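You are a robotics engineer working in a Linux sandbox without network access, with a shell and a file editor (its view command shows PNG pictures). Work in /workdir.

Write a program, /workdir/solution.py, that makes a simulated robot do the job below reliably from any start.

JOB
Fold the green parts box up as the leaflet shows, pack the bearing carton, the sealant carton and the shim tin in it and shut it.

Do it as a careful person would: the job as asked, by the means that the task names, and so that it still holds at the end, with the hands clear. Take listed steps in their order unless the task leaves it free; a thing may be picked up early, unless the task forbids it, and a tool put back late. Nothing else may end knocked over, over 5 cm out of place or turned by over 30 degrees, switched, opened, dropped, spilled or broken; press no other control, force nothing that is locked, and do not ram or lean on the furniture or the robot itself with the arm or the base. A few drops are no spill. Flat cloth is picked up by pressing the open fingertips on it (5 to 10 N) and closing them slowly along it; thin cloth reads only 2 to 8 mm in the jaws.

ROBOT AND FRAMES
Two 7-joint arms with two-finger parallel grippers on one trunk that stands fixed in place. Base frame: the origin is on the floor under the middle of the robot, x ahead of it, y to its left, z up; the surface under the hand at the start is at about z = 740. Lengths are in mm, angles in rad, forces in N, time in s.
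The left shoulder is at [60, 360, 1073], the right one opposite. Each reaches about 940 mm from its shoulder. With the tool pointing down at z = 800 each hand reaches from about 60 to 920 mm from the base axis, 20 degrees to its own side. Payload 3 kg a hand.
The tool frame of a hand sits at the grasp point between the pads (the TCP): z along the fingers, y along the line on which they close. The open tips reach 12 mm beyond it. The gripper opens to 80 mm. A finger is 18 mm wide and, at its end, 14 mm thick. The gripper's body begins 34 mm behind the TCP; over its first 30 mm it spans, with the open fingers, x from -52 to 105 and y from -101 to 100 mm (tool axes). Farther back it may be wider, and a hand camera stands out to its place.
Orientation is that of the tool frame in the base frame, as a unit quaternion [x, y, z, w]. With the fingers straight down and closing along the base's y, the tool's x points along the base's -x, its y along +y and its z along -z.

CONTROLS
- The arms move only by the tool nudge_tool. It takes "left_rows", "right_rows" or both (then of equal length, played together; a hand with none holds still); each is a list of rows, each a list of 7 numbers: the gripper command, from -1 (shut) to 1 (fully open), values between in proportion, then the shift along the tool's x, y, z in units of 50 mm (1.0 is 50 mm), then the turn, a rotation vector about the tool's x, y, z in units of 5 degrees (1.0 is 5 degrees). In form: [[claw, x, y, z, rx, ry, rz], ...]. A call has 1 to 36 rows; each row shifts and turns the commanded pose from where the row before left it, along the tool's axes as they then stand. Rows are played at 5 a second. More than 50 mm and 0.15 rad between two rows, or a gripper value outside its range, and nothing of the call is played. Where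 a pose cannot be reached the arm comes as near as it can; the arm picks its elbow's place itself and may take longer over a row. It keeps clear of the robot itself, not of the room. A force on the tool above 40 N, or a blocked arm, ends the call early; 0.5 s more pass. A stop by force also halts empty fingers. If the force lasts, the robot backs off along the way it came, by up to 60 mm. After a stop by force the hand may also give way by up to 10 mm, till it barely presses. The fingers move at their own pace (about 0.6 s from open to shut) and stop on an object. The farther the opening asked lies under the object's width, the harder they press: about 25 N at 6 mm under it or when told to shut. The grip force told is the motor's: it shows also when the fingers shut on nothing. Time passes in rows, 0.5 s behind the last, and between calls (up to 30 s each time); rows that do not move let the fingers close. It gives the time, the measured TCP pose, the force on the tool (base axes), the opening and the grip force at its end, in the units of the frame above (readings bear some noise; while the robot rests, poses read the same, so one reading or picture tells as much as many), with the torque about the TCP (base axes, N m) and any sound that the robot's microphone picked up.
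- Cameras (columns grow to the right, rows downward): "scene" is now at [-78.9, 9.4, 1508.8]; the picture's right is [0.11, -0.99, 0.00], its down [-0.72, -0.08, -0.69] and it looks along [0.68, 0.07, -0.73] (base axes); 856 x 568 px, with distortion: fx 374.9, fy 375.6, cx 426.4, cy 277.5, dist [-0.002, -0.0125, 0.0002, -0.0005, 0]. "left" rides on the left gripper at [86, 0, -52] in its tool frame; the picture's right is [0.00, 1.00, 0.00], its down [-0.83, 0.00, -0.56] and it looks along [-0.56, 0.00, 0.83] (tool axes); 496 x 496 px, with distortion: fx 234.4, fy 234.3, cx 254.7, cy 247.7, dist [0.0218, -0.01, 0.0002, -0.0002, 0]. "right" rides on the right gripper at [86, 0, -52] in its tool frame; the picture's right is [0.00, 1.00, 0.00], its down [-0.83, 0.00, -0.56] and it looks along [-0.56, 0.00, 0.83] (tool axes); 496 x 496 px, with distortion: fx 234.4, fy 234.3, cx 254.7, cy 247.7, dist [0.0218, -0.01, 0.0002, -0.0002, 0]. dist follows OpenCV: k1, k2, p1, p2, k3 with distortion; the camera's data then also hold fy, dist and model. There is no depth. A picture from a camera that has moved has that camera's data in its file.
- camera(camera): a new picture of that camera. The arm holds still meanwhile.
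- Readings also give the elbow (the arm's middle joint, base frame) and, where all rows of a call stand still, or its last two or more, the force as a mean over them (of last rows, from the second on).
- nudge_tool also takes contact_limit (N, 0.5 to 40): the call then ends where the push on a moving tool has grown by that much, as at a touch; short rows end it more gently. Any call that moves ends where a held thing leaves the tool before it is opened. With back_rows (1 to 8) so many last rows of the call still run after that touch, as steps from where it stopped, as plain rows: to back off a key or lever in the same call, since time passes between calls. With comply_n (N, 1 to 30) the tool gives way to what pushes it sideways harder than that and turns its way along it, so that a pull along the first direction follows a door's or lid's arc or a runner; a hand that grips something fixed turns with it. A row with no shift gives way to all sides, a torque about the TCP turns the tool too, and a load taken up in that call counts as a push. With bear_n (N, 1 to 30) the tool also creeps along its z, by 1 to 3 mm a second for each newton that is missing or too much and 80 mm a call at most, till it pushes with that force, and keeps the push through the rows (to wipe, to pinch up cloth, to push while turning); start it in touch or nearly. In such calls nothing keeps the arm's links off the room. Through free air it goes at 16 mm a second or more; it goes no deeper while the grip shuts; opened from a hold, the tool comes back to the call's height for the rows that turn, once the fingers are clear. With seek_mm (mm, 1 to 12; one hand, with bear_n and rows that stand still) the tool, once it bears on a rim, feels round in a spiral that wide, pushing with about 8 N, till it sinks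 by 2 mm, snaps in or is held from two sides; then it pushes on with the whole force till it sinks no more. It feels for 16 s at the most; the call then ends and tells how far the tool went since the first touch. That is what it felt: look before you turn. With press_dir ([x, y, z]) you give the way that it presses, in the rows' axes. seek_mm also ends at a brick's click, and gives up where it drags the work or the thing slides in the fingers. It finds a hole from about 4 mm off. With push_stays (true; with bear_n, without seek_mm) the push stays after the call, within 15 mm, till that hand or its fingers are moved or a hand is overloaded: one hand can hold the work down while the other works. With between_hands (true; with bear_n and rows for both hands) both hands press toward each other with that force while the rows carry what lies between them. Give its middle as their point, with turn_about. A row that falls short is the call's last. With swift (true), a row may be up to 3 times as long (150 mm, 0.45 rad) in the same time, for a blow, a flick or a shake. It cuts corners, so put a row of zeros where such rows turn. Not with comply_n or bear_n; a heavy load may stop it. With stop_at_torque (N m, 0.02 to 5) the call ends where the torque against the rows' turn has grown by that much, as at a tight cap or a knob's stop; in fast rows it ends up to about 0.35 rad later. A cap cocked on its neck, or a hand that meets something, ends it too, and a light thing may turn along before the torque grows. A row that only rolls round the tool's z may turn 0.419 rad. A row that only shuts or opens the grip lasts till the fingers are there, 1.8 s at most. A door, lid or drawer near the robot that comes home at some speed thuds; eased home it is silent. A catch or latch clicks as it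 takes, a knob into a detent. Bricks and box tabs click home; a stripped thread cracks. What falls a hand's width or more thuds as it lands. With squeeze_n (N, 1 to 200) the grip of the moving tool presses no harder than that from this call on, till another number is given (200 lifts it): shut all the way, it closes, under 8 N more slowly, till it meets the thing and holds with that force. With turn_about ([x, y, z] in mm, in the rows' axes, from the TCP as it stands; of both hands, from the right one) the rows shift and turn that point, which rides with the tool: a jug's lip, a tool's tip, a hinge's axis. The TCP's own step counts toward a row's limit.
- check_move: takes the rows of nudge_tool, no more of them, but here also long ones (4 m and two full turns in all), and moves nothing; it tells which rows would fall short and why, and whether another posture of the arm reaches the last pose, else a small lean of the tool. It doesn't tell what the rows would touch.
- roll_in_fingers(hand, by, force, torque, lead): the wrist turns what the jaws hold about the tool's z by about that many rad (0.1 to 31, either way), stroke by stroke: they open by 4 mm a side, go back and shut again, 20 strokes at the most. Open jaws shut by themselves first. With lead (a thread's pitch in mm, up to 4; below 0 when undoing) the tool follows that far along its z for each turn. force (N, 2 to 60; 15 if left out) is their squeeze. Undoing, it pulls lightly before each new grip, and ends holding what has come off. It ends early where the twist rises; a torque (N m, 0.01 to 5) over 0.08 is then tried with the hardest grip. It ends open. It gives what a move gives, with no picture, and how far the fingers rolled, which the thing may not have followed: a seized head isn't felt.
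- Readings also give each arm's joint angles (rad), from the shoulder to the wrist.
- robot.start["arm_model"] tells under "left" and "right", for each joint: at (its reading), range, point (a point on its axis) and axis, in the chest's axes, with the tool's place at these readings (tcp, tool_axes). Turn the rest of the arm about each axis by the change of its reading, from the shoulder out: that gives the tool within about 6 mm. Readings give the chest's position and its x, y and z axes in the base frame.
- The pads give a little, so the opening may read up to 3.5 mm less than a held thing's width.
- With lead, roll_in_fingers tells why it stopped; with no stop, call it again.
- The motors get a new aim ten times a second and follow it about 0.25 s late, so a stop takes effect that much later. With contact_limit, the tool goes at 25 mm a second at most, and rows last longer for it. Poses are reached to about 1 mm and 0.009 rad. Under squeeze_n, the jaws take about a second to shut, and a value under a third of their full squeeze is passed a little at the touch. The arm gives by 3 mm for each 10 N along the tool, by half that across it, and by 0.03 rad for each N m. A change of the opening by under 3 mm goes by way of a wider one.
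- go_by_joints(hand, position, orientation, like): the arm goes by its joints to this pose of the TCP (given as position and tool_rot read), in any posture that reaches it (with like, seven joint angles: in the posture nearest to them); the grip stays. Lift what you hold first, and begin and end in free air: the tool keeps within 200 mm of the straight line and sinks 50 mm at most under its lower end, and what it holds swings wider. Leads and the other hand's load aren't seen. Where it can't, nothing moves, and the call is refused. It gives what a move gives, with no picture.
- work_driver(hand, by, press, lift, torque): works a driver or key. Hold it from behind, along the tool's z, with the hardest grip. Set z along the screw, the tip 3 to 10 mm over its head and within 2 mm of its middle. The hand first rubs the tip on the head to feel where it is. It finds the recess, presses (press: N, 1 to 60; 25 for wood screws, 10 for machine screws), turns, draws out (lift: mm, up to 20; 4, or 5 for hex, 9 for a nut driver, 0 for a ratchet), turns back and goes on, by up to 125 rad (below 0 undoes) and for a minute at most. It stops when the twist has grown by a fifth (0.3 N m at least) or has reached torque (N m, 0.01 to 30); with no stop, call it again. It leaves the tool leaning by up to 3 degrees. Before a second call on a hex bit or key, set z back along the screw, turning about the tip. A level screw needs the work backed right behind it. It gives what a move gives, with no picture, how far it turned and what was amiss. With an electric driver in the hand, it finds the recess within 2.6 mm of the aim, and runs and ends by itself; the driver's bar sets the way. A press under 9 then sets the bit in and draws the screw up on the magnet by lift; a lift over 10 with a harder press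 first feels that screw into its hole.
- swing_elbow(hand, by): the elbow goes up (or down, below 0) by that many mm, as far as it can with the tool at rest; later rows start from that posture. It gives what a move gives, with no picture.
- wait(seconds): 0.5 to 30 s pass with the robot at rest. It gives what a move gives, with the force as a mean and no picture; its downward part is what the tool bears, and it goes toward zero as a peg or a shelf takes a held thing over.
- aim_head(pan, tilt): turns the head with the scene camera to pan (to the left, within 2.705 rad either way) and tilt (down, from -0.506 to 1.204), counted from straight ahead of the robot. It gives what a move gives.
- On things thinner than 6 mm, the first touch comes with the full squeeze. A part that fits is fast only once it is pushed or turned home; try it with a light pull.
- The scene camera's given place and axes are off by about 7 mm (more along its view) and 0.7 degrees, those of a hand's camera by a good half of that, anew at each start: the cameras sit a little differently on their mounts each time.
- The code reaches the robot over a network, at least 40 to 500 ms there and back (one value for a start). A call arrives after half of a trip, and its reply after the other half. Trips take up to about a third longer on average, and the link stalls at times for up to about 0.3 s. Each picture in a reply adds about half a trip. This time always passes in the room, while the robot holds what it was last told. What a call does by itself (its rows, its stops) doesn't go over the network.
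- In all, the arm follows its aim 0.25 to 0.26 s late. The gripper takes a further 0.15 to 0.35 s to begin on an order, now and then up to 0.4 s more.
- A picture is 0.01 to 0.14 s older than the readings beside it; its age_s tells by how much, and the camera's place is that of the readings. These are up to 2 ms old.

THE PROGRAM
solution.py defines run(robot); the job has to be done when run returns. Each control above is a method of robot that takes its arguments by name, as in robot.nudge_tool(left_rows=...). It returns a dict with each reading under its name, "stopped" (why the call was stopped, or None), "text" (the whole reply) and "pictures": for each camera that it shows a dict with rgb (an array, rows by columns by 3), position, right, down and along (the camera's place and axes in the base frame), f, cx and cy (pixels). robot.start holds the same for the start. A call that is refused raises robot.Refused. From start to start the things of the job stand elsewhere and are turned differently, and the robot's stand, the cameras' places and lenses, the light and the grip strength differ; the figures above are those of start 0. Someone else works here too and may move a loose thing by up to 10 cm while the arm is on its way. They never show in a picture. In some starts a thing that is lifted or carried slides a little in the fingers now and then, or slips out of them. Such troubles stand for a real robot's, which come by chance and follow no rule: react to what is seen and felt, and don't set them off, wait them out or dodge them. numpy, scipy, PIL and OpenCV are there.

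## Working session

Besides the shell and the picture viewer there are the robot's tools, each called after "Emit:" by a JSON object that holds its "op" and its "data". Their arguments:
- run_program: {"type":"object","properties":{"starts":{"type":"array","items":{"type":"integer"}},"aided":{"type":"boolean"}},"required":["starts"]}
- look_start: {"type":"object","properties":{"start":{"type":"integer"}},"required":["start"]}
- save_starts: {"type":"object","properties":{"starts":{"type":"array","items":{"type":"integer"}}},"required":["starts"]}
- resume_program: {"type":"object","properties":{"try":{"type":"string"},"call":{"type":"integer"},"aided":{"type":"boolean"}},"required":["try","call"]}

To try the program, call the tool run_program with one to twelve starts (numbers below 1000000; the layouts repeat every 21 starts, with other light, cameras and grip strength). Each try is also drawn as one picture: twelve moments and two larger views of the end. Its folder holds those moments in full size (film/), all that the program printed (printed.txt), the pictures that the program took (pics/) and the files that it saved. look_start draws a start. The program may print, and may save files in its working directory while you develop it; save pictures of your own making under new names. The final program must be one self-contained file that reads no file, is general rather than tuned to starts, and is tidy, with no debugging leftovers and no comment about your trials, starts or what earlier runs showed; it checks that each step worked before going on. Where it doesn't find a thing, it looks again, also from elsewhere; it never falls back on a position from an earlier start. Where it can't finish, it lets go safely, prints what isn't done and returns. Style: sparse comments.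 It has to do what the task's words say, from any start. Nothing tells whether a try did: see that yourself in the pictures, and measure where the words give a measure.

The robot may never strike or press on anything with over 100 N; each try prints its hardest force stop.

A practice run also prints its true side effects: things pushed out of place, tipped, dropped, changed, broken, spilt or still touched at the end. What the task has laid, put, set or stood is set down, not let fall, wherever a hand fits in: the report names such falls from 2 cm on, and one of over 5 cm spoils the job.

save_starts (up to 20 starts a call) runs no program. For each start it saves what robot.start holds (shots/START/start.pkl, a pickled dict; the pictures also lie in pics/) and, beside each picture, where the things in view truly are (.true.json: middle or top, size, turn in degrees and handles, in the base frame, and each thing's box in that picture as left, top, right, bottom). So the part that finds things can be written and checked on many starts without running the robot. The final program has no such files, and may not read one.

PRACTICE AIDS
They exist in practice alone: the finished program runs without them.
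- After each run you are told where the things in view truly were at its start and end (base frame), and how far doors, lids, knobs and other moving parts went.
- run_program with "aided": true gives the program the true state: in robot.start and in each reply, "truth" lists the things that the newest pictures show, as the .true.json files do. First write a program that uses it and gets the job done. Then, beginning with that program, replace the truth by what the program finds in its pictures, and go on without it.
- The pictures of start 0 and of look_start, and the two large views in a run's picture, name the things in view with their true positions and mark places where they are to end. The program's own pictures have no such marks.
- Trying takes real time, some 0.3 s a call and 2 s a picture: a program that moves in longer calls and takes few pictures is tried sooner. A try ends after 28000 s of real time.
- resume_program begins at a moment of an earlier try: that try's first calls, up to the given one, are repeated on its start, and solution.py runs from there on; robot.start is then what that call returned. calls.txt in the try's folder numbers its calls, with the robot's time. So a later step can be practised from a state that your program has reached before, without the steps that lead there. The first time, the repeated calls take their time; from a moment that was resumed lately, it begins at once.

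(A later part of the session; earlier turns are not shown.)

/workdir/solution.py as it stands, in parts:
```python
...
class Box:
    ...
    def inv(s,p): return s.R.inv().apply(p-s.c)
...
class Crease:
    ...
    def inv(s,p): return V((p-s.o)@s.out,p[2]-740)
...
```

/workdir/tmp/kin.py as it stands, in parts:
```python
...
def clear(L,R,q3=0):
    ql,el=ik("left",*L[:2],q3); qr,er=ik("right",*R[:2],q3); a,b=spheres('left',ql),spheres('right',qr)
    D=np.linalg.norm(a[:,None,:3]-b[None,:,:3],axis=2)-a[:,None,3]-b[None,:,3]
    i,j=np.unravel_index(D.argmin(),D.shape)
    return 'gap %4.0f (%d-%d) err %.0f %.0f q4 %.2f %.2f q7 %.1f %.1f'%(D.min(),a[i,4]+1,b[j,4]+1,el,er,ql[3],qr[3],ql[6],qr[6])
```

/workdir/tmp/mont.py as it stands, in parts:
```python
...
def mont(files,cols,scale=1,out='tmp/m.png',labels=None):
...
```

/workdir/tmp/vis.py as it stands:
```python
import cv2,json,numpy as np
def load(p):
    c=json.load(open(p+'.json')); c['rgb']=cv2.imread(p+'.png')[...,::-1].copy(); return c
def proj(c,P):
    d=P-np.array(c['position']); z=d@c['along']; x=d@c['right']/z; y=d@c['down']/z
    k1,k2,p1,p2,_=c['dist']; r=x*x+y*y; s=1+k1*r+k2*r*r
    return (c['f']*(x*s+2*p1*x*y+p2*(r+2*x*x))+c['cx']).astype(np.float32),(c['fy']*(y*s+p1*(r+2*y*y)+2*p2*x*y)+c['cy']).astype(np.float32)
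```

Emit:
{"op": "run_program", "data": {"starts": [10], "aided": true}}

```text
start 10: the program ran to its end; ended at 41 s after 24 calls; force stops 0; side effects: none; picture: runs/016_start10/film.png
truly, at the start (base frame, mm): green parts box middle [645.0, 199.0, 741.0], turned -2.0 degrees; bearing carton middle [709.0, -209.0, 749.0], turned -118.0 degrees; green parts box inside top [645.0, 200.0, 743.0], turned -2.0 degrees; sealant carton middle [870.0, -15.0, 750.0], turned 166.0 degrees; shim tin middle [820.0, -253.0, 749.0], turned -165.0 degrees; green parts box left side middle [527.0, 203.0, 741.0], turned to -0.0 degrees (shut 90.0, open 0.0); green parts box left back ear middle [532.0, 325.0, 741.0], turned to 0.0 degrees (shut 90.0, open 0.0); green parts box left front ear middle [523.0, 81.0, 741.0], turned to -0.0 degrees (shut 90.0, open 0.0); green parts box back wall middle [650.0, 322.0, 741.0], turned to -0.0 degrees (shut 90.0, open 0.0); green parts box front wall middle [641.0, 76.0, 741.0], turned to -0.0 degrees (shut 90.0, open 0.0); green parts box left lid wing middle [546.0, 447.0, 741.0], turned to 0.0 degrees (shut 90.0, open 0.0); green parts box wall top middle [640.0, 46.0, 741.0], turned to -0.0 degrees (shut 90.0, open 0.0); green parts box inner wall middle [639.0, 16.0, 741.0], turned to -0.0 degrees (shut 90.0, open 0.0); green parts box lid middle [654.0, 440.0, 741.0], turned to 0.0 degrees (shut 90.0, open 0.0); green parts box right side middle [763.0, 195.0, 741.0], turned to 0.0 degrees (shut 90.0, open 0.0); green parts box right back ear middle [768.0, 317.0, 741.0], turned to 0.0 degrees (shut 90.0, open 0.0)
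truly, at the end (base frame, mm): green parts box middle [645.0, 200.0, 741.0], turned -1.0 degrees; bearing carton middle [709.0, -209.0, 749.0], turned -118.0 degrees; green parts box inside top [645.0, 202.0, 743.0], turned -1.0 degrees; sealant carton middle [870.0, -15.0, 750.0], turned 166.0 degrees; shim tin middle [820.0, -253.0, 749.0], turned -165.0 degrees; green parts box right side middle [743.0, 198.0, 767.0], turned to 75.9 degrees (shut 90.0, open 0.0); green parts box right back ear middle [749.0, 320.0, 767.0], turned to -5.2 degrees (shut 90.0, open 0.0); green parts box left side middle [527.0, 203.0, 742.0], turned to 0.1 degrees (shut 90.0, open 0.0); green parts box front wall middle [642.0, 77.0, 742.0], turned to 0.0 degrees (shut 90.0, open 0.0); green parts box left front ear middle [524.0, 81.0, 742.0], turned to 0.0 degrees (shut 90.0, open 0.0); green parts box wall top middle [642.0, 47.0, 742.0], turned to -0.0 degrees (shut 90.0, open 0.0); green parts box inner wall middle [641.0, 18.0, 742.0], turned to -0.0 degrees (shut 90.0, open 0.0); green parts box right front ear middle [743.0, 76.0, 767.0], turned to -5.2 degrees (shut 90.0, open 0.0); green parts box back wall middle [648.0, 324.0, 742.0], turned to 0.0 degrees (shut 90.0, open 0.0); green parts box left back ear middle [530.0, 326.0, 742.0], turned to 0.0 degrees (shut 90.0, open 0.0); green parts box right lid wing middle [759.0, 443.0, 742.0], turned to 0.0 degrees (shut 90.0, open 0.0)
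truly, parts that move: green parts box left side turns from 90 (shut) to 0 (open) degrees: -0 at the start, -0 to 0.1 on the way, 0.1 at the end; green parts box left back ear turns from 90 (shut) to 0 (open) degrees: 0 at the start, 0 to 0 on the way, 0 at the end; green parts box left front ear turns from 90 (shut) to 0 (open) degrees: -0 at the start, -0 to -0 on the way, 0 at the end; green parts box back wall turns from 90 (shut) to 0 (open) degrees: -0 at the start, -0 to 0.1 on the way, 0 at the end; green parts box front wall turns from 90 (shut) to 0 (open) degrees: -0 at the start, -0 to -0 on the way, 0 at the end; green parts box left lid wing turns from 90 (shut) to 0 (open) degrees: 0 at the start, 0 to 0 on the way, 0 at the end; green parts box wall top turns from 90 (shut) to 0 (open) degrees: -0 at the start, -0 to -0 on the way, -0 at the end; green parts box inner wall turns from 90 (shut) to 0 (open) degrees: -0 at the start, -0 to -0 on the way, -0 at the end
 [645.0, 199.0, 741.0] -2.0 0 
  dz -0.1 up [144.6  40.6  40.3] [ 5.   0.9 -1.7] want [141.9  39.5  42.7] [645.0, 201.0, 741.0] -1.0 0 RS=35
  90 [ 3.8 -0.8  0.5] [645.0, 201.0, 741.0] -1.0 0 RS=90
  130 [ 2.  -0.   3.8] [645.0, 201.0, 741.0] -1.0 0 RS=126
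  155 [ 4.4 -0.8 11.8] [645.0, 201.0, 741.0] -1.0 0 RS=143 RBE=-17 RFE=-17
far [645.0, 201.0, 741.0] -1.0 0 RS=76 RBE=-5 RFE=-5
far [645.0, 200.0, 741.0] -1.0 0 RS=76 RBE=-5 RFE=-5
```

```bash
cd /workdir
python3 -c "
import sys; sys.path.insert(0,'tmp')
from vis import *; from mont import mont
ims=[]
for n in (3,4,6,12,14,17,5,1):
    c=load(f'shots/{n}/pics/000_scene')
    X,Y=np.meshgrid(np.arange(1000,440,-2.),np.arange(800,-500,-2.),indexing='ij')
    u,v=proj(c,np.stack([X,Y,X*0+740],-1))
    im=cv2.remap(c['rgb'][...,::-1],u,v,cv2.INTER_LINEAR).copy()
    for x in (500,550,600,700,800,900):
        for y in range(0,650,50): cv2.line(im,(y,(1000-x)//2),(y+5,(1000-x)//2),(0,0,255) if x!=550 else (255,0,0),1)
    ims.append(im)
mont(ims,2,1,'tmp/m.png',labels=(3,4,6,12,14,17,5,1))
"
```

```text
(no output)
```

View /workdir/tmp/m.png

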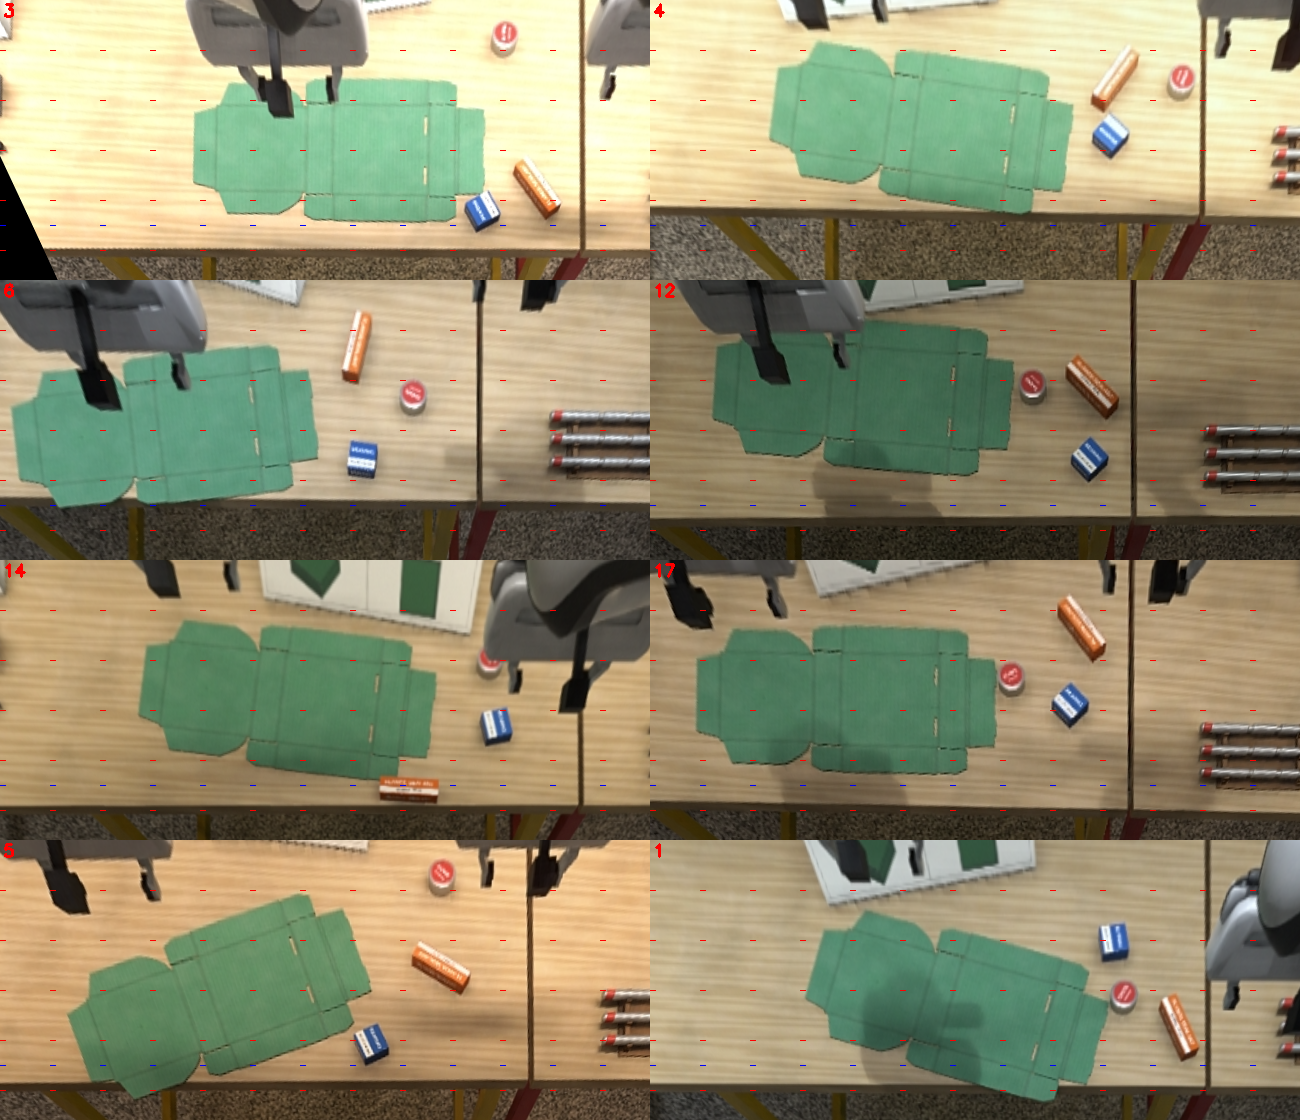

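```bash
cd /workdir; mkdir -p src; cat > src/a_core.py <<'E'
import cv2
import numpy as np
from scipy.optimize import least_squares
from scipy.spatial.transform import Rotation as Rot

TABLE = 740.0
TIP = 12.5
HANDS = ('left', 'right')
SHOULDER = {'left': np.array([60.0, 360.0]), 'right': np.array([60.0, -360.0])}
YAW_MID = {'left': -65.0, 'right': 65.0}
DOWN = Rot.from_quat([0, 1, 0, 0])
UP = np.array([0.0, 0.0, 1.0])


class Trouble(Exception):
    pass


def vec(*a):
    return np.array(a, float)


def turn(axis, deg):
    return Rot.from_rotvec(np.radians(deg) * np.asarray(axis, float))


def wrap(deg, mid=0.0, span=360.0):
    return (deg - mid + span / 2) % span - span / 2 + mid


def cosd(deg):
    return np.cos(np.radians(deg))


def sind(deg):
    return np.sin(np.radians(deg))


def attitude(yaw, lean=(0, 0)):
    """Fingers down, turned by yaw, with the wrist leant toward the level vector lean (degrees)."""
    return turn((-lean[1], lean[0], 0), 1) * turn(UP, yaw) * DOWN


def yaw_and_lean(hand, R):
    back = -R.apply(UP)
    side = np.hypot(back[0], back[1])
    lean = back[:2] / max(side, 1e-9) * np.degrees(np.arctan2(side, back[2]))
    x = (attitude(0, lean) * DOWN.inv()).inv().apply(-R.apply([1, 0, 0]))
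    return wrap(np.degrees(np.arctan2(x[1], x[0])), YAW_MID[hand]), lean


def tip_drop(R, width=0):
    """How far the lowest corner of the fingers lies under the TCP."""
    return max(-R.apply([x, y, TIP])[2] for x in (-9, 9) for y in (-width / 2 - 14, width / 2 + 14))


class Frame:
    """Level frame on the table. For the box: u across, v toward the lid, origin under the floor's middle."""

    def __init__(self, x, y, yaw):
        self.origin = vec(x, y, TABLE)
        self.yaw = yaw
        self.R = turn(UP, yaw)

    def point(self, u, v, z=0):
        return self.origin + self.R.apply([u, v, z])

    def way(self, u, v, z=0):
        return self.R.apply([u, v, z])

    def local(self, p):
        return self.R.inv().apply(p - self.origin)

    def tool(self, yaw, lean_u=0, lean_v=0):
        return self.R * attitude(yaw, (lean_u, lean_v))


class Arms:
    """Moves the hands through poses given in the base frame."""

    def __init__(self, robot):
        self.robot = robot
        self.reply = robot.start
        self.width = {h: float(np.clip(self.opening(h), 0, 80)) for h in HANDS}
        self.aim = {h: self.pose(h) for h in HANDS}
        self.readings = {h: 1 for h in HANDS}

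    def pose(self, hand):
        return vec(*self.reply[hand + '_position']), Rot.from_quat(self.reply[hand + '_tool_rot'])

    def force(self, hand):
        return vec(*self.reply[hand + '_force'])

    def opening(self, hand):
        return self.reply[hand + '_grip_width']

    def play(self, paths, step=40, press=None, free=False, **options):
        """paths: for each hand equally many (position, orientation[, opening]). True if all was played."""
        rows = {h: [] for h in paths}
        trail = {h: [self.aim[h]] for h in paths}
        for goals in zip(*paths.values()):
            n = 1
            for h, (p, R, *_) in zip(paths, goals):
                p0, R0 = trail[h][-1]
                n = max(n, np.linalg.norm(p - p0) / step - 1e-6, (R0.inv() * R).magnitude() / 0.14)
            n = int(np.ceil(n))
            for h, (p, R, *width) in zip(paths, goals):
                p0, R0 = trail[h][-1]
                if width:
                    self.width[h] = width[0]
                spin = (R0.inv() * R).as_rotvec() / n
                for i in range(1, n + 1):
                    shift = trail[h][-1][1].inv().apply((p - p0) / n)
                    rows[h].append([float(x) for x in (self.width[h] / 40 - 1, *shift / 50, *np.degrees(spin) / 5)])
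                    trail[h].append((p0 + (p - p0) * i / n, R0 * Rot.from_rotvec(spin * i)))
        first = next(iter(paths))
        if press is not None:
            options['press_dir'] = self.aim[first][1].inv().apply(press).tolist()
        for i in range(0, len(rows[first]), 36):
            self.reply = self.robot.nudge_tool(**{h + '_rows': rows[h][i:i + 36] for h in paths}, **options)
            text = self.reply['text']
            NOTE(text)
            cut = bool(self.reply['stopped']) or 'out of reach' in text
            for h in paths:
                self.aim[h] = trail[h][min(i + 36, len(rows[h]))]
                if cut and 'as much as was asked' not in text:
                    self.aim[h], self.readings[h] = self.pose(h), 0
                elif cut or 'bear_n' in options:
                    self.aim[h], self.readings[h] = (self.pose(h)[0], self.aim[h][1]), 0
                elif free and np.linalg.norm(self.force(h)) < 2.5:
                    self.resync(h)
            if cut:
                return False
        return True

    def resync(self, hand):
        """In free air the readings scatter about the commanded pose, so their mean is taken for it."""
        self.readings[hand] = min(self.readings[hand] + 1, 4)
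        (p, R), (p1, R1), k = self.aim[hand], self.pose(hand), 1 / self.readings[hand]
        self.aim[hand] = (p + k * (p1 - p), R * Rot.from_rotvec(k * (R.inv() * R1).as_rotvec()))

    def go(self, hand, p, R=None, width=None, **options):
        R = self.aim[hand][1] if R is None else R
        return self.play({hand: [(p, R, self.width[hand] if width is None else width)]}, **options)

    def shift(self, hand, d, **options):
        return self.go(hand, self.aim[hand][0] + d, **options)

    def stay(self, hand, rows=3, width=None, **options):
        return self.play({hand: [(*self.aim[hand], self.width[hand] if width is None else width)] * rows}, **options)

    def flight(self, hand, p, R, width, over):
        p0, R0 = self.aim[hand]
        a, b = (vec(q[0], q[1], max(q[2], TABLE + TIP + over)) for q in (p0, p))
        (yaw0, lean0), (yaw1, lean1) = yaw_and_lean(hand, R0), yaw_and_lean(hand, R)
        path = [(a, R0, self.width[hand])]
        for t in (1 / 3, 2 / 3, 1):
            path.append((a + t * (b - a), attitude(yaw0 + t * (yaw1 - yaw0), lean0 + t * (lean1 - lean0)), width))
        return path + [(p, R, width)]

    def fly(self, goals, over=95, **options):
        """Up, across and down to the goals (position, orientation, opening) of one hand or both."""
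        return self.play({h: self.flight(h, *goal, over) for h, goal in goals.items()}, free=True, **options)

    def touch(self, hand, d, force=3):
        """Creep along d; True if something was met."""
        return not self.shift(hand, d, step=1.5, contact_limit=force)
E
cat > src/z_dbg.py <<'E'


np.set_printoptions(precision=1, suppress=True, linewidth=200)


def NOTE(text):
    known = ('stops so far', 't:', 'left_', 'right_', 'chest', 'head', 'left joints', 'right joints')
    for l in text.split('\n'):
        if not l.startswith(known) and 'as much as was asked' not in l: print('  !', l[:160])


def TRUTH(robot, cams='scene'):
    T = {}
    for c in cams.split():
        T.update({x['name'].replace('green parts box ', ''): x for x in robot.camera(camera=c).get('truth', [])})
    return T


def SHOW(job, tag='', cams='scene'):
    T = TRUTH(job.robot, cams)
    b = T.get('green parts box', {})
    ab = lambda n: ''.join(w[0] for w in n.split()).upper()
    print(tag, [int(x) for x in b.get('centre', [])], b.get('yaw'), b.get('tilt') or '', ' '.join(f"{ab(n)}={t['now']:.0f}" for n, t in T.items() if abs(t.get('now', 0)) > 0.6))
    return T


def FORCE(job, h):
    return job.box.R.inv().apply(job.arms.force(h))
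E
cat > src/c_fold.py <<'E'


class Pusher:
    """Poses of the shut fingers at a crease: r is measured outward from it, z up from the table."""

    def __init__(self, origin, out, along, R):
        self.origin, self.out, self.along, self.R = origin, out, along, R

    def pose(self, r, z, roll=15, skew=0, corner=1):
        Q = turn(np.cross(UP, self.along), roll) * turn(np.cross(self.along, self.out), skew)
        side = corner * 14 * self.along
        return self.origin + r * self.out + z * UP + side - Q.apply(side - 9 * self.out - TIP * UP), Q * self.R, 0

    def on_flap(self, length, angle):
        if angle < 75:
            return self.pose(length * cosd(angle), length * sind(angle) - 9)
        r = length - 9
        return self.pose(r * cosd(angle) + 1.5 * sind(angle), 1.5 + r * sind(angle) - 1.5 * cosd(angle))


def arc(start, end, step=7):
    return np.linspace(start, end, int(abs(end - start) / step) + 2)[1:]


class Job:
    def __init__(self, robot):
        self.robot = robot
        self.arms = Arms(robot)
        self.box = None

    def locate(self, cams='scene'):
        T = TRUTH(self.robot, cams)
        if 'green parts box' not in T:
            T = TRUTH(self.robot, 'left right')
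        b = T['green parts box']
        self.box = Frame(*b['centre'][:2], b['yaw'])

    def hold(self, hand, u, v, R, force=22):
        arms, drop = self.arms, tip_drop(R)
        arms.fly({hand: (self.box.point(u, v, drop + 12), R, 0)})
        p = self.box.point(u, v, drop + 3)
        arms.go(hand, p, R, step=4.5)
        # The arm gives outward under load; drawing it in cancels that.
        inward = np.append(SHOULDER[hand] - p[:2], 0)
        inward *= 0.1 * force / np.linalg.norm(inward)
        arms.play({hand: [(p + inward * min(i / 4, 1), R) for i in range(9)]}, press=-UP, bear_n=force, push_stays=True)
        print('  hold', FORCE(self, hand))

    def let_go(self, hand):
        p, R = self.arms.aim[hand]
        self.arms.play({hand: [(p + 15 * UP, R), (p + 95 * UP, R)]}, free=True)

    def prise(self, hand, pusher, length, height, force=7):
        """Lift a flat flap by its edge: one corner of the fingertip starts it, the other steps under."""
        arms = self.arms
        arms.fly({hand: pusher.pose(length + 7, 8, 0, 5, -1)})
        arms.play({hand: [pusher.pose(length + 6, 2, 0, 5, -1)]}, step=3, free=True)
        arms.play({hand: [pusher.pose(length + 5, 0, 0, 5, -1), pusher.pose(length, 0, 0, 5, -1)]}, step=2.5)

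        def reach(z):
            return np.sqrt(length ** 2 - z ** 2)
        path = [pusher.pose(length, 0, 0, 5, -1)] * 6
        path += [pusher.pose(reach(z), z, np.degrees(np.arcsin(z / 28)), 5, -1) for z in np.linspace(0, 7.2, 7)[1:]]
        path += [pusher.pose(reach(7.2), 7.2, 15, skew, -1) for skew in (2.5, 0)]
        path += [pusher.pose(reach(7.2), 0, 15, skew) for skew in (-2.5, -5)]
        path += [pusher.pose(reach(z), z - 7.2, 15, -5) for z in np.linspace(9, height, 16)]
        arms.play({hand: path}, press=-pusher.out, bear_n=force)
        print('  prise', FORCE(self, hand), self.box.R.inv().apply(arms.pose(hand)[0] - path[-1][0]))

    def fold_flap(self, hand, pusher, length, top):
        arms = self.arms
        self.prise(hand, pusher, length, 0.66 * length)
        arms.play({hand: [pusher.on_flap(length, a) for a in arc(43, top)]})
        SHOW(self, '  top %s' % FORCE(self, hand), hand)
        arms.play({hand: [pusher.on_flap(length, a) for a in arc(top, 75, 10)] + [pusher.pose(32, length - 11)]})
        arms.shift(hand, 55 * UP, free=True)

    def carry(self, goal):
        """Take the flat blank by its two ends and slide it to the goal."""
        arms = self.arms

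        def ends(box, gap, z):
            goals = {}
            for hand, v, yaw in (('left', 386 + gap, -90), ('right', -217.5 - gap, 90)):
                R = box.tool(yaw, -15)
                goals[hand] = (box.point(10, v, z + tip_drop(R)), R, 0)
            return goals
        box = self.box
        arms.fly(ends(box, 10, 10))
        arms.play({h: [g] for h, g in ends(box, 10, 2).items()}, step=4, free=True)
        arms.play({h: [ends(box, 8, -0.5)[h], ends(box, -2.5, -0.5)[h]] for h in HANDS}, step=3)
        print('  squeeze', FORCE(self, 'left'), FORCE(self, 'right'))
        way = goal.origin - box.origin
        n = int(np.linalg.norm(way) / 12 + abs(goal.yaw - box.yaw) / 2) + 2
        frames = [Frame(*(box.origin + t * way)[:2], box.yaw + t * (goal.yaw - box.yaw)) for t in np.linspace(0, 1, n)[1:]]
        arms.play({h: [ends(f, -2.5, -0.5)[h] for f in frames] for h in HANDS})
        print('  carried', FORCE(self, 'left'), FORCE(self, 'right'))
        arms.play({h: [ends(goal, 5, 0)[h]] for h in HANDS}, step=3)
        arms.play({h: [ends(goal, 8, 95)[h]] for h in HANDS}, free=True)

    def fold_side(self, su):
        box = self.box
        hand, other = HANDS if su > 0 else HANDS[::-1]
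        yaws = {'left': -180, 'right': 0}
        self.arms.fly({hand: (box.point(su * 160, su * 60, 110), box.tool(yaws[hand]), 0)})
        self.hold(other, -su * 40, -su * 45, box.tool(yaws[other], 0, -su * 20))
        self.fold_flap(hand, Pusher(box.point(su * 91.5, su * 35), box.way(su, 0), box.way(0, su), box.tool(yaws[hand])), 53, 155)
        self.let_go(other)

    def fold_ear(self, hand, su, sv, top):
        box, arms = self.box, self.arms
        R = box.tool(0)

        def at(angle, z=28):
            hinge = vec(su * (91.5 + 26.5 * np.tan(np.radians(14 - 13 * cosd(angle)))), sv * 93)
            along, out = vec(-su * sind(angle), sv * cosd(angle)), vec(su * cosd(angle), sv * sind(angle))
            gap = 1.5 + 9 * abs(out[0]) + 15 * abs(out[1])
            return box.point(*(hinge + 42 * along + gap * out), z + TIP), R, 0
        arms.fly({hand: at(-42)})
        arms.play({hand: [at(a) for a in arc(-42, top, 10)]})
        SHOW(self, '  ear %s' % FORCE(self, hand), hand)
        arms.play({hand: [at(a) for a in arc(top, 50, 12)] + [at(50, 95)]}, free=True)

    def fold_ears(self, sv):
        box = self.box
        hand, other = HANDS if sv > 0 else HANDS[::-1]
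        self.arms.fly({hand: (box.point(0, sv * 150, 110), box.tool(0), 0)})
        self.hold(other, 0, -sv * 175, box.tool(sv * 90), 10)
        for su in (1, -1):
            self.fold_ear(hand, su, sv, 160)
        self.let_go(other)
E
cat > src/m_main.py <<'E'


def run(robot):
    job = Job(robot)
    job.locate()
    job.carry(Frame(640, 130, 0)); SHOW(job, 'carried'); job.locate()
    for su in (1, -1):
        job.fold_side(su); SHOW(job, 'side', 'left right'); job.locate()
    for sv in (-1, 1):
        job.fold_ears(sv); SHOW(job, 'ears', 'scene left right'); job.locate()
E
cat > build.sh <<'E'
cd /workdir; cat src/a_core.py src/c_fold.py src/m_main.py src/z_dbg.py > solution.py; python3 -m py_compile solution.py
E
sh build.sh
```

```text
(no output)
```

Emit:
{"op": "run_program", "data": {"starts": [10], "aided": true}}

```text
start 10: the program ran to its end; ended at 152 s after 75 calls; force stops 1, the hardest at 40 N; side effects: none; picture: runs/017_start10/film.png
truly, at the start (base frame, mm): green parts box middle [645.0, 199.0, 741.0], turned -2.0 degrees; bearing carton middle [709.0, -209.0, 749.0], turned -118.0 degrees; green parts box inside top [645.0, 200.0, 743.0], turned -2.0 degrees; sealant carton middle [870.0, -15.0, 750.0], turned 166.0 degrees; shim tin middle [820.0, -253.0, 749.0], turned -165.0 degrees; green parts box left side middle [527.0, 203.0, 741.0], turned to -0.0 degrees (shut 90.0, open 0.0); green parts box left back ear middle [532.0, 325.0, 741.0], turned to 0.0 degrees (shut 90.0, open 0.0); green parts box left front ear middle [523.0, 81.0, 741.0], turned to -0.0 degrees (shut 90.0, open 0.0); green parts box back wall middle [650.0, 322.0, 741.0], turned to -0.0 degrees (shut 90.0, open 0.0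); green parts box front wall middle [641.0, 76.0, 741.0], turned to -0.0 degrees (shut 90.0, open 0.0); green parts box left lid wing middle [546.0, 447.0, 741.0], turned to 0.0 degrees (shut 90.0, open 0.0); green parts box wall top middle [640.0, 46.0, 741.0], turned to -0.0 degrees (shut 90.0, open 0.0); green parts box inner wall middle [639.0, 16.0, 741.0], turned to -0.0 degrees (shut 90.0, open 0.0); green parts box lid middle [654.0, 440.0, 741.0], turned to 0.0 degrees (shut 90.0, open 0.0); green parts box right side middle [763.0, 195.0, 741.0], turned to 0.0 degrees (shut 90.0, open 0.0); green parts box right back ear middle [768.0, 317.0, 741.0], turned to 0.0 degrees (shut 90.0, open 0.0)
truly, at the end (base frame, mm): green parts box middle [615.0, 81.0, 742.0], turned 8.0 degrees; bearing carton middle [709.0, -209.0, 749.0], turned -118.0 degrees; green parts box inside top [615.0, 83.0, 743.0], turned 8.0 degrees; sealant carton middle [870.0, -15.0, 750.0], turned 166.0 degrees; shim tin middle [820.0, -253.0, 749.0], turned -165.0 degrees; green parts box right front ear middle [732.0, -26.0, 766.0], turned to -2.1 degrees (shut 90.0, open 0.0); green parts box front wall middle [632.0, -41.0, 741.0], turned to 0.0 degrees (shut 90.0, open 0.0); green parts box wall top middle [636.0, -70.0, 741.0], turned to -0.0 degrees (shut 90.0, open 0.0); green parts box lid middle [582.0, 320.0, 741.0], turned to 0.0 degrees (shut 90.0, open 0.0); green parts box back wall middle [598.0, 203.0, 742.0], turned to -0.1 degrees (shut 90.0, open 0.0); green parts box inner wall middle [640.0, -99.0, 742.0], turned to 0.1 degrees (shut 90.0, open 0.0); green parts box right back ear middle [690.0, 214.0, 769.0], turned to 15.9 degrees (shut 90.0, open 0.0); green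 parts box left back ear middle [485.0, 187.0, 755.0], turned to 0.0 degrees (shut 90.0, open 0.0); green parts box left lid wing middle [474.0, 309.0, 742.0], turned to 0.2 degrees (shut 90.0, open 0.0); green parts box right side middle [714.0, 95.0, 767.0], turned to 70.3 degrees (shut 90.0, open 0.0); green parts box right lid wing middle [688.0, 339.0, 742.0], turned to 0.2 degrees (shut 90.0, open 0.0)
truly, parts that move: green parts box left side turns from 90 (shut) to 0 (open) degrees: -0 at the start, -0 to 73.5 on the way, 30.6 at the end; green parts box left back ear turns from 90 (shut) to 0 (open) degrees: 0 at the start, 0 to 0.1 on the way, 0 at the end; green parts box left front ear turns from 90 (shut) to 0 (open) degrees: -0 at the start, -1.8 to -0 on the way, -0.3 at the end; green parts box back wall turns from 90 (shut) to 0 (open) degrees: -0 at the start, -0.3 to 0.2 on the way, -0.1 at the end; green parts box front wall turns from 90 (shut) to 0 (open) degrees: -0 at the start, -0 to 0.1 on the way, 0 at the end; green parts box left lid wing turns from 90 (shut) to 0 (open) degrees: 0 at the start, 0 to 0.2 on the way, 0.2 at the end; green parts box wall top turns from 90 (shut) to 0 (open) degrees: -0 at the start, -0.1 to -0 on the way, -0 at the end; green parts box inner wall turns from 90 (shut) to 0 (open) degrees: -0 at the start, -0 to 0.1 on the way, 0.1 at the end
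  squeeze [-0.2  5.6  1.7] [-0.5 -4.5  2.4]
  carried [-0.   6.7  0.6] [-0.5 -1.9  3.1]
carried [641, 129, 742] 0.0  
  hold [-4.2 -2.2 21.6]
  prise [ 4.1  1.3 -2.9] [ 2.3  0.4 -3.1]
  top [ 2.7 -1.3 12.3] [640, 131, 741] 1.0  RS=142 RBE=-14 RFE=-14
side [640, 130, 741] 1.0  RS=74 RBE=-3 RFE=-3
  hold [-3.  -1.4 22.9]
  prise [-6.5 -0.9 -2.2] [ 0.9 -0.  -2.7]
  ! right hand out of reach, approached as far as the arm can: row 6 (row 6: the arm would meet the other arm; short by 5.0 mm and 0.0 rad)
  top [-4.7  0.7 -0.3] [643, 130, 741] 2.0  LS=73 RS=74 RBE=-3 RFE=-3
  ! right hand out of reach, approached as far as the arm can: row 1 (row 1: the arm would meet the other arm; short by 26.0 mm and 0.0 rad)
  ! right hand out of reach, approached as far as the arm can: row 1 (row 1: the arm would meet the other arm; short by 25.0 mm and 0.0 rad)
side [655, 132, 741] 4.0  LS=39 RS=74 RBE=-3 RFE=-3
  hold [-1.8  0.9 10.8]
  ! right hand out of reach, approached as far as the arm can: row 6 (row 6: the arm is stretched; short by 4.0 mm and 0.0 rad)
  ! right hand out of reach, approached as far as the arm can: row 1 (row 1: the arm is stretched; short by 35.0 mm and 0.0 rad)
  ear [-0.3  0.  -0.3] [656, 132, 742] 4.0  RFE=-3 RBE=-3 RS=74
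  ear [ 0.3  0.3 -0.3] [658, 132, 741] 4.0  LS=30 LFE=-2 RBE=-3
ears [657, 132, 742] 4.0  LFE=-2 RBE=-3 LS=30
  hold [ 0.6 -1.4 10.3]
  ! stopped in row 15 (right hand): the force on the tool passed its limit at 40 N (the readings are from after the stop); the commanded pose is now the measured on
  ear [ 0.4 -0.6 -0.2] [631, 107, 742] 10.0  RBE=19 RFE=-3 RS=83 LS=30
  ear [-0.  -0.3  0.4] [615, 81, 742] 8.0  RFE=-2 RBE=16 LS=31 RS=70
ears [615, 81, 742] 8.0  RFE=-2 RBE=16 RS=70
```

```bash
cd /workdir; tail -32 runs/017_start10/calls.txt | tr '\n' ';'; ls runs/017_start10/film runs/017_start10/pics | head -30
```

```text
44 88.8 s nudge_tool;45 91.4 s nudge_tool;46 93.7 s nudge_tool;47 94.7 s nudge_tool;48 95.0 s camera;49 99.0 s nudge_tool;50 101.6 s nudge_tool;51 106.7 s nudge_tool;52 107.0 s camera;53 110.6 s nudge_tool;54 112.0 s nudge_tool;55 112.4 s camera;56 112.9 s camera;57 113.4 s camera;58 113.9 s camera;59 117.7 s nudge_tool;60 121.8 s nudge_tool;61 123.1 s nudge_tool;62 125.7 s nudge_tool;63 128.4 s nudge_tool;64 132.1 s nudge_tool;65 132.5 s camera;66 136.3 s nudge_tool;67 139.0 s nudge_tool;68 144.0 s nudge_tool;69 144.4 s camera;70 147.8 s nudge_tool;71 149.3 s nudge_tool;72 149.6 s camera;73 150.2 s camera;74 150.7 s camera;75 151.2 s camera;runs/017_start10/film:
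00_0s.png
01_6s.png
02_14s.png
03_28s.png
04_51s.png
05_64s.png
06_80s.png
07_94s.png
08_112s.png
09_122s.png
10_150s.png
11_152s.png

runs/017_start10/pics:
000_left.json
000_left.png
000_right.json
000_right.png
000_scene.json
000_scene.png
001_scene.json
001_scene.png
010_scene.json
010_scene.png
011_scene.json
011_scene.png
024_left.json
024_left.png
029_left.json
```

View /workdir/runs/017_start10/film.png

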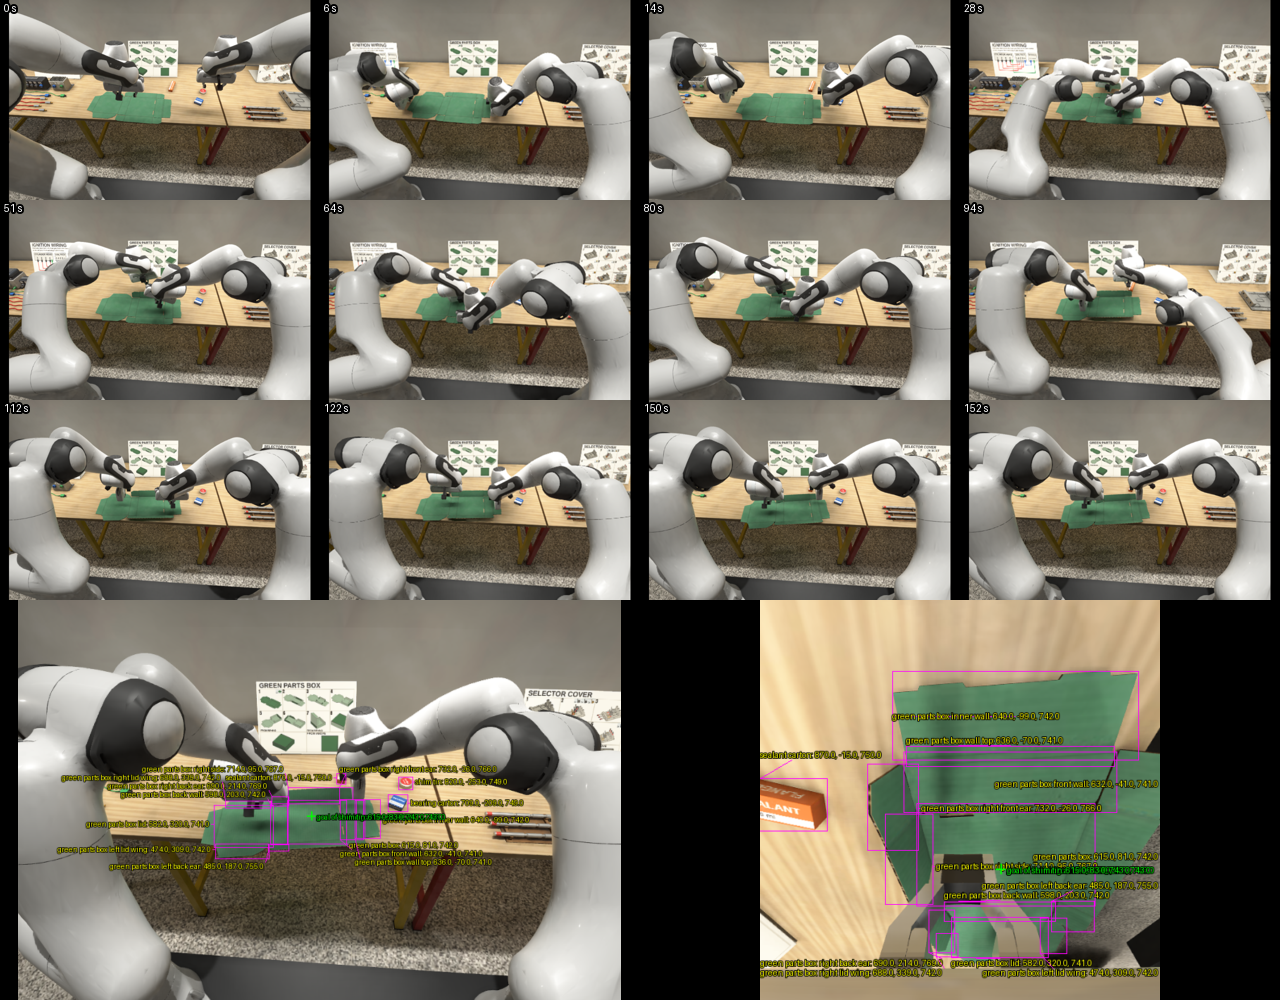

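```bash
cd /workdir; cat > tmp/a.py <<'E'
import sys; sys.path.insert(0,'tmp')
from kin import *
exec(open('solution.py').read())
def side(B,su,hu,hv,hl,pv,roll=15,hy=None,hlu=0,q3=0,py=None):
    hand,other=HANDS if su>0 else HANDS[::-1]; yaws={'left':-180,'right':0}
    P=Pusher(B.point(su*91.5,su*pv),B.way(su,0),B.way(0,su),B.tool(yaws[hand] if py is None else py))
    R=B.tool(yaws[other] if hy is None else hy,hlu,-su*hl); H=(B.point(-su*hu,-su*hv,3+tip_drop(R)),R)
    print(su,hu,hv,hl,pv,hy,hlu,q3)
    for nm,g in (('0',P.pose(53,0,0,5,-1)),('73',P.on_flap(53,73)),('110',P.on_flap(53,110)),('150',P.on_flap(53,150))):
        print('   ',nm,clear(*((g,H) if su>0 else (H,g)),q3))
B=Frame(640,130,1)
side(B,1,40,45,20,35); side(B,-1,40,45,20,35); side(B,-1,55,65,20,55); side(B,-1,55,65,20,55,q3=0.5)
E
python3 tmp/a.py; python3 - <<'E'
import json
for n in ('024','029'):
    print(open(f'/workdir/runs/017_start10/pics/{n}_left.json').read()[:300])
E
```

```text
1 40 45 20 35 None 0 0
    0 gap   24 (5-6) err 0 0 q4 -1.13 -1.67 q7 -2.2 0.9
    73 gap   54 (5-6) err 0 0 q4 -1.50 -1.67 q7 -2.4 0.9
    110 gap   42 (5-5) err 0 0 q4 -1.65 -1.67 q7 -2.4 0.9
    150 gap   18 (5-5) err 0 0 q4 -1.74 -1.67 q7 -2.4 0.9
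-1 40 45 20 35 None 0 0
    0 gap   35 (5-6) err 0 0 q4 -1.82 -1.89 q7 -2.7 1.7
    73 gap   38 (5-6) err 0 0 q4 -1.82 -1.93 q7 -2.7 1.1
    110 gap   21 (5-6) err 0 0 q4 -1.82 -1.84 q7 -2.7 1.1
    150 gap   12 (5-6) err 0 0 q4 -1.82 -1.74 q7 -2.7 1.1
-1 55 65 20 55 None 0 0
    0 gap   68 (5-6) err 0 0 q4 -1.77 -1.95 q7 -2.7 1.6
    73 gap   65 (5-8) err 0 0 q4 -1.77 -1.98 q7 -2.7 1.1
    110 gap   45 (5-8) err 0 0 q4 -1.77 -1.89 q7 -2.7 1.1
    150 gap   47 (5-8) err 0 0 q4 -1.77 -1.79 q7 -2.7 1.0
-1 55 65 20 55 None 0 0.5
    0 gap   64 (5-6) err 0 0 q4 -1.81 -1.91 q7 -2.2 2.1
    73 gap   51 (5-8) err 0 0 q4 -1.81 -2.00 q7 -2.2 1.6
    110 gap   36 (5-8) err 0 0 q4 -1.81 -1.90 q7 -2.2 1.6
    150 gap   43 (5-8) err 0 0 q4 -1.81 -1.80 q7 -2.2 1.6
{"position": [787.8, 181.7, 835.1], "right": [-0.002, -0.9644, 0.2643], "down": [-0.8291, 0.1494, 0.5388], "along": [-0.5591, -0.218, -0.7999], "f": 234.4, "cx": 254.7, "cy": 247.7, "fy": 234.3, "dist": [0.0218, -0.01, 0.0002, -0.0002, 0], "model": "radial", "age_s": 0.023}
{"position": [858.4, 185.0, 903.7], "right": [0.0002, -0.9644, 0.2646], "down": [-0.8267, 0.1487, 0.5426], "along": [-0.5625, -0.2189, -0.7973], "f": 234.4, "cx": 254.7, "cy": 247.7, "fy": 234.3, "dist": [0.0218, -0.01, 0.0002, -0.0002, 0], "model": "radial", "age_s": 0.051}
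```

```bash
cd /workdir; python3 - <<'E'
s=open('src/c_fold.py').read()
s=s.replace('''    def on_flap(self, length, angle):
        if angle < 75:
            return self.pose(length * cosd(angle), length * sind(angle) - 9)
        r = length - 9
        return self.pose(r * cosd(angle) + 1.5 * sind(angle), 1.5 + r * sind(angle) - 1.5 * cosd(angle))
''','''    def on_flap(self, length, angle):
        r = length - 9
        if angle < 75:
            p, R, _ = self.pose(length * cosd(angle), length * sind(angle) - 9)
        else:
            p, R, _ = self.pose(r * cosd(angle) + 1.5 * sind(angle), 1.5 + r * sind(angle) - 1.5 * cosd(angle))
        return p + np.interp(angle, [45, 85], [0, self.drift]) * self.along, R, 0
''').replace('''along, R):
        self.origin, self.out, self.along, self.R = origin, out, along, R''','''along, R, drift=0):
        self.origin, self.out, self.along, self.R, self.drift = origin, out, along, R, drift''')
s=s.replace("self.hold(other, -su * 40, -su * 45,","self.hold(other, -30 if su > 0 else 48, -55 if su > 0 else 62,").replace("su * 35), box.way(su, 0), box.way(0, su), box.tool(yaws[hand])), 53, 155)","su * 30), box.way(su, 0), box.way(0, su), box.tool(yaws[hand]), 28), 53, 155)")
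s=s.replace("pusher.pose(32, length - 11)]","pusher.on_flap(length, 55)]")
a=s.index('    def fold_ear('); b=s.index('    def fold_ears(')
s=s[:a]+'''    def fold_ear(self, hand, su, sv, R, top):
        box, arms = self.box, self.arms
        finger = (box.R.inv() * R).apply(FINGER)
        height = 26 + tip_drop(R)
        finger = finger[finger[:, 2] + height < 54]

        def at(angle, spare=0, lift=0):
            up = turn((0, 1, 0), su * (15 - 12 * cosd(angle))).apply(UP)
            swing = turn(up, su * sv * angle)
            along, out = swing.apply([0, sv, 0]), swing.apply(np.cross([0, su, 0], up))
            p = vec(su * 91.5, sv * 93, 1.5) + 42 * along
            p += (1.5 + spare - (finger @ out).min()) * out
            return box.point(*(p + up * (height - p[2]) / up[2] + lift * UP)), R, 0
        arms.fly({hand: at(0, 20)})
        arms.play({hand: [at(a) for a in arc(0, top, 10)]})
        SHOW(self, '  ear %s' % FORCE(self, hand), hand)
        arms.play({hand: [at(a) for a in arc(top, 50, 12)] + [at(50, 0, 65)]}, free=True)

'''+s[b:]
s=s.replace("self.fold_ear(hand, su, sv, 160)","self.fold_ear(hand, su, sv, box.tool(*{(1, -1): (150, -13, -7), (-1, -1): (150,)}.get((su, sv), (0,))), 160)")
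s=s.replace("box.point(0, sv * 150, 110), box.tool(0), 0)","box.point(0, sv * 150, 110), box.tool(0 if sv > 0 else 90), 0)")
s='''

FINGER = np.array([(x, y * max(14, 14 - (z + 7) * 2 / 3), z) for x in (-9, 9) for y in (-1, 1) for z in np.arange(TIP, -26, -2)])'''+'\n'+s
open('src/c_fold.py','w').write(s)
s=open('src/a_core.py').read()
s=s.replace("NOTE(text)","NOTE(self)")
open('src/a_core.py','w').write(s)
s=open('src/z_dbg.py').read()
s=s.replace("def NOTE(text):\n","""def NOTE(arms):
    r = arms.reply; text = r['text']
    import json
    open('log.txt', 'a').write(json.dumps({k: (v if isinstance(v, (str, float, int, type(None))) else list(v)) for k, v in r.items() if k not in ('pictures', 'truth', 'chest axes')}) + '\\n')
""")
open('src/z_dbg.py','w').write(s)
E
sh build.sh; cat > tmp/a.py <<'E'
exec(open('solution.py').read())
for su in (1,-1):
  for sv in (1,-1):
    for angle in (0,90):
            up = turn((0, 1, 0), su * (15 - 12 * cosd(angle))).apply(UP)
            swing = turn(up, su * sv * angle)
            print(su,sv,angle,up,swing.apply([0, sv, 0]), swing.apply(np.cross([0, su, 0], up)))
E
python3 tmp/a.py
```

```text
1 1 0 [0.1 0.  1. ] [0. 1. 0.] [ 1.   0.  -0.1]
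1 1 90 [0.3 0.  1. ] [-1.   0.   0.3] [ 0.  1. -0.]
1 -1 0 [0.1 0.  1. ] [ 0. -1.  0.] [ 1.   0.  -0.1]
1 -1 90 [0.3 0.  1. ] [-1.  -0.   0.3] [ 0. -1. -0.]
-1 1 0 [-0.1  0.   1. ] [0. 1. 0.] [-1.   0.  -0.1]
-1 1 90 [-0.3  0.   1. ] [1.  0.  0.3] [-0.  1. -0.]
-1 -1 0 [-0.1  0.   1. ] [ 0. -1.  0.] [-1.   0.  -0.1]
-1 -1 90 [-0.3  0.   1. ] [ 1.  -0.   0.3] [-0. -1. -0.]
```

Emit:
{"op": "run_program", "data": {"starts": [10], "aided": true}}

```text
start 10: the program ran to its end; ended at 160 s after 75 calls; force stops 0; side effects: none; picture: runs/018_start10/film.png
truly, at the start (base frame, mm): green parts box middle [645.0, 199.0, 741.0], turned -2.0 degrees; bearing carton middle [709.0, -209.0, 749.0], turned -118.0 degrees; green parts box inside top [645.0, 200.0, 743.0], turned -2.0 degrees; sealant carton middle [870.0, -15.0, 750.0], turned 166.0 degrees; shim tin middle [820.0, -253.0, 749.0], turned -165.0 degrees; green parts box left side middle [527.0, 203.0, 741.0], turned to -0.0 degrees (shut 90.0, open 0.0); green parts box left back ear middle [532.0, 325.0, 741.0], turned to 0.0 degrees (shut 90.0, open 0.0); green parts box left front ear middle [523.0, 81.0, 741.0], turned to -0.0 degrees (shut 90.0, open 0.0); green parts box back wall middle [650.0, 322.0, 741.0], turned to -0.0 degrees (shut 90.0, open 0.0); green parts box front wall middle [641.0, 76.0, 741.0], turned to -0.0 degrees (shut 90.0, open 0.0); green parts box left lid wing middle [546.0, 447.0, 741.0], turned to 0.0 degrees (shut 90.0, open 0.0); green parts box wall top middle [640.0, 46.0, 741.0], turned to -0.0 degrees (shut 90.0, open 0.0); green parts box inner wall middle [639.0, 16.0, 741.0], turned to -0.0 degrees (shut 90.0, open 0.0); green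 parts box lid middle [654.0, 440.0, 741.0], turned to 0.0 degrees (shut 90.0, open 0.0); green parts box right side middle [763.0, 195.0, 741.0], turned to 0.0 degrees (shut 90.0, open 0.0); green parts box right back ear middle [768.0, 317.0, 741.0], turned to 0.0 degrees (shut 90.0, open 0.0)
truly, at the end (base frame, mm): green parts box middle [630.0, 121.0, 742.0], turned 7.0 degrees; bearing carton middle [709.0, -209.0, 749.0], turned -118.0 degrees; green parts box inside top [630.0, 122.0, 743.0], turned 7.0 degrees; sealant carton middle [870.0, -15.0, 750.0], turned 166.0 degrees; shim tin middle [820.0, -253.0, 749.0], turned -165.0 degrees; green parts box wall top middle [650.0, -31.0, 742.0], turned to -0.3 degrees (shut 90.0, open 0.0); green parts box inner wall middle [654.0, -60.0, 742.0], turned to 0.3 degrees (shut 90.0, open 0.0); green parts box left back ear middle [499.0, 227.0, 748.0], turned to 0.1 degrees (shut 90.0, open 0.0); green parts box front wall middle [646.0, -2.0, 742.0], turned to -0.0 degrees (shut 90.0, open 0.0); green parts box right front ear middle [718.0, 35.0, 778.0], turned to 84.9 degrees (shut 90.0, open 0.0); green parts box back wall middle [615.0, 243.0, 741.0], turned to 0.0 degrees (shut 90.0, open 0.0); green parts box left lid wing middle [492.0, 350.0, 742.0], turned to 0.1 degrees (shut 90.0, open 0.0); green parts box lid middle [600.0, 360.0, 741.0], turned to 0.0 degrees (shut 90.0, open 0.0); green parts box left front ear middle [530.0, -16.0, 748.0], turned to 0.0 degrees (shut 90.0, open 0.0); green parts box right back ear middle [694.0, 223.0, 778.0], turned to 89.9 degrees (shut 90.0, open 0.0); green parts box left side middle [514.0, 106.0, 748.0], turned to 15.0 degrees (shut 90.0, open 0.0)
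truly, parts that move: green parts box left side turns from 90 (shut) to 0 (open) degrees: -0 at the start, -0 to 31.2 on the way, 15 at the end; green parts box left back ear turns from 90 (shut) to 0 (open) degrees: 0 at the start, 0 to 0.1 on the way, 0.1 at the end; green parts box left front ear turns from 90 (shut) to 0 (open) degrees: -0 at the start, -0 to -0 on the way, 0 at the end; green parts box back wall turns from 90 (shut) to 0 (open) degrees: -0 at the start, -0 to 0.2 on the way, 0 at the end; green parts box front wall turns from 90 (shut) to 0 (open) degrees: -0 at the start, -0.3 to -0 on the way, -0 at the end; green parts box left lid wing turns from 90 (shut) to 0 (open) degrees: 0 at the start, 0 to 0.1 on the way, 0.1 at the end; green parts box wall top turns from 90 (shut) to 0 (open) degrees: -0 at the start, -0.3 to 0.7 on the way, -0.3 at the end; green parts box inner wall turns from 90 (shut) to 0 (open) degrees: -0 at the start, -0 to 0.4 on the way, 0.3 at the end
  squeeze [0.6 4.4 0.7] [ 2.  -3.5  1.9]
  carried [-0.3  6.1 -0.2] [ 0.1 -3.4  3. ]
carried [640, 130, 741] 0.0  
  hold [-4.  -0.1 22.8]
  prise [ 4.6  1.1 -2.8] [-0.   1.5 -1. ]
  top [ 0.8 -1.5 11. ] [635, 134, 741] 3.0  RS=137 RBE=-5 RFE=-5
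side [635, 133, 741] 3.0  RS=72 RBE=-1 RFE=-1
  hold [-2.  -1.6 22.7]
  prise [-4.5 -1.9 -3. ] [ 0.8 -0.7 -2.8]
  top [-0.2  0.1  0.6] [642, 130, 741] 6.0  RBE=-1 LS=15 RS=72 RFE=-1
side [640, 131, 741] 6.0  LS=15 RS=72 RBE=-1 RFE=-1
  hold [-1.7 -1.7 10.5]
  ear [-0.2 -0.3  0.5] [638, 131, 742] 6.0  RFE=161 RS=64 RBE=-1 WT=1
  ear [ 0.3  0.6 -0.7] [638, 131, 741] 6.0  LS=15 RBE=-1 WT=1
ears [638, 131, 742] 6.0  WT=1 RBE=-1 RFE=85
  hold [ 0.5 -1.  10.7]
  ear [-0.3 -0.1  1. ] [630, 120, 741] 7.0  RBE=165 RS=66 RFE=85
  ear [ 0.5 -0.5 -0.7] [630, 121, 742] 7.0  LS=15 RFE=85 RBE=90 RS=66
ears [630, 121, 742] 7.0  RFE=85 RBE=90 LS=15 RS=66
```

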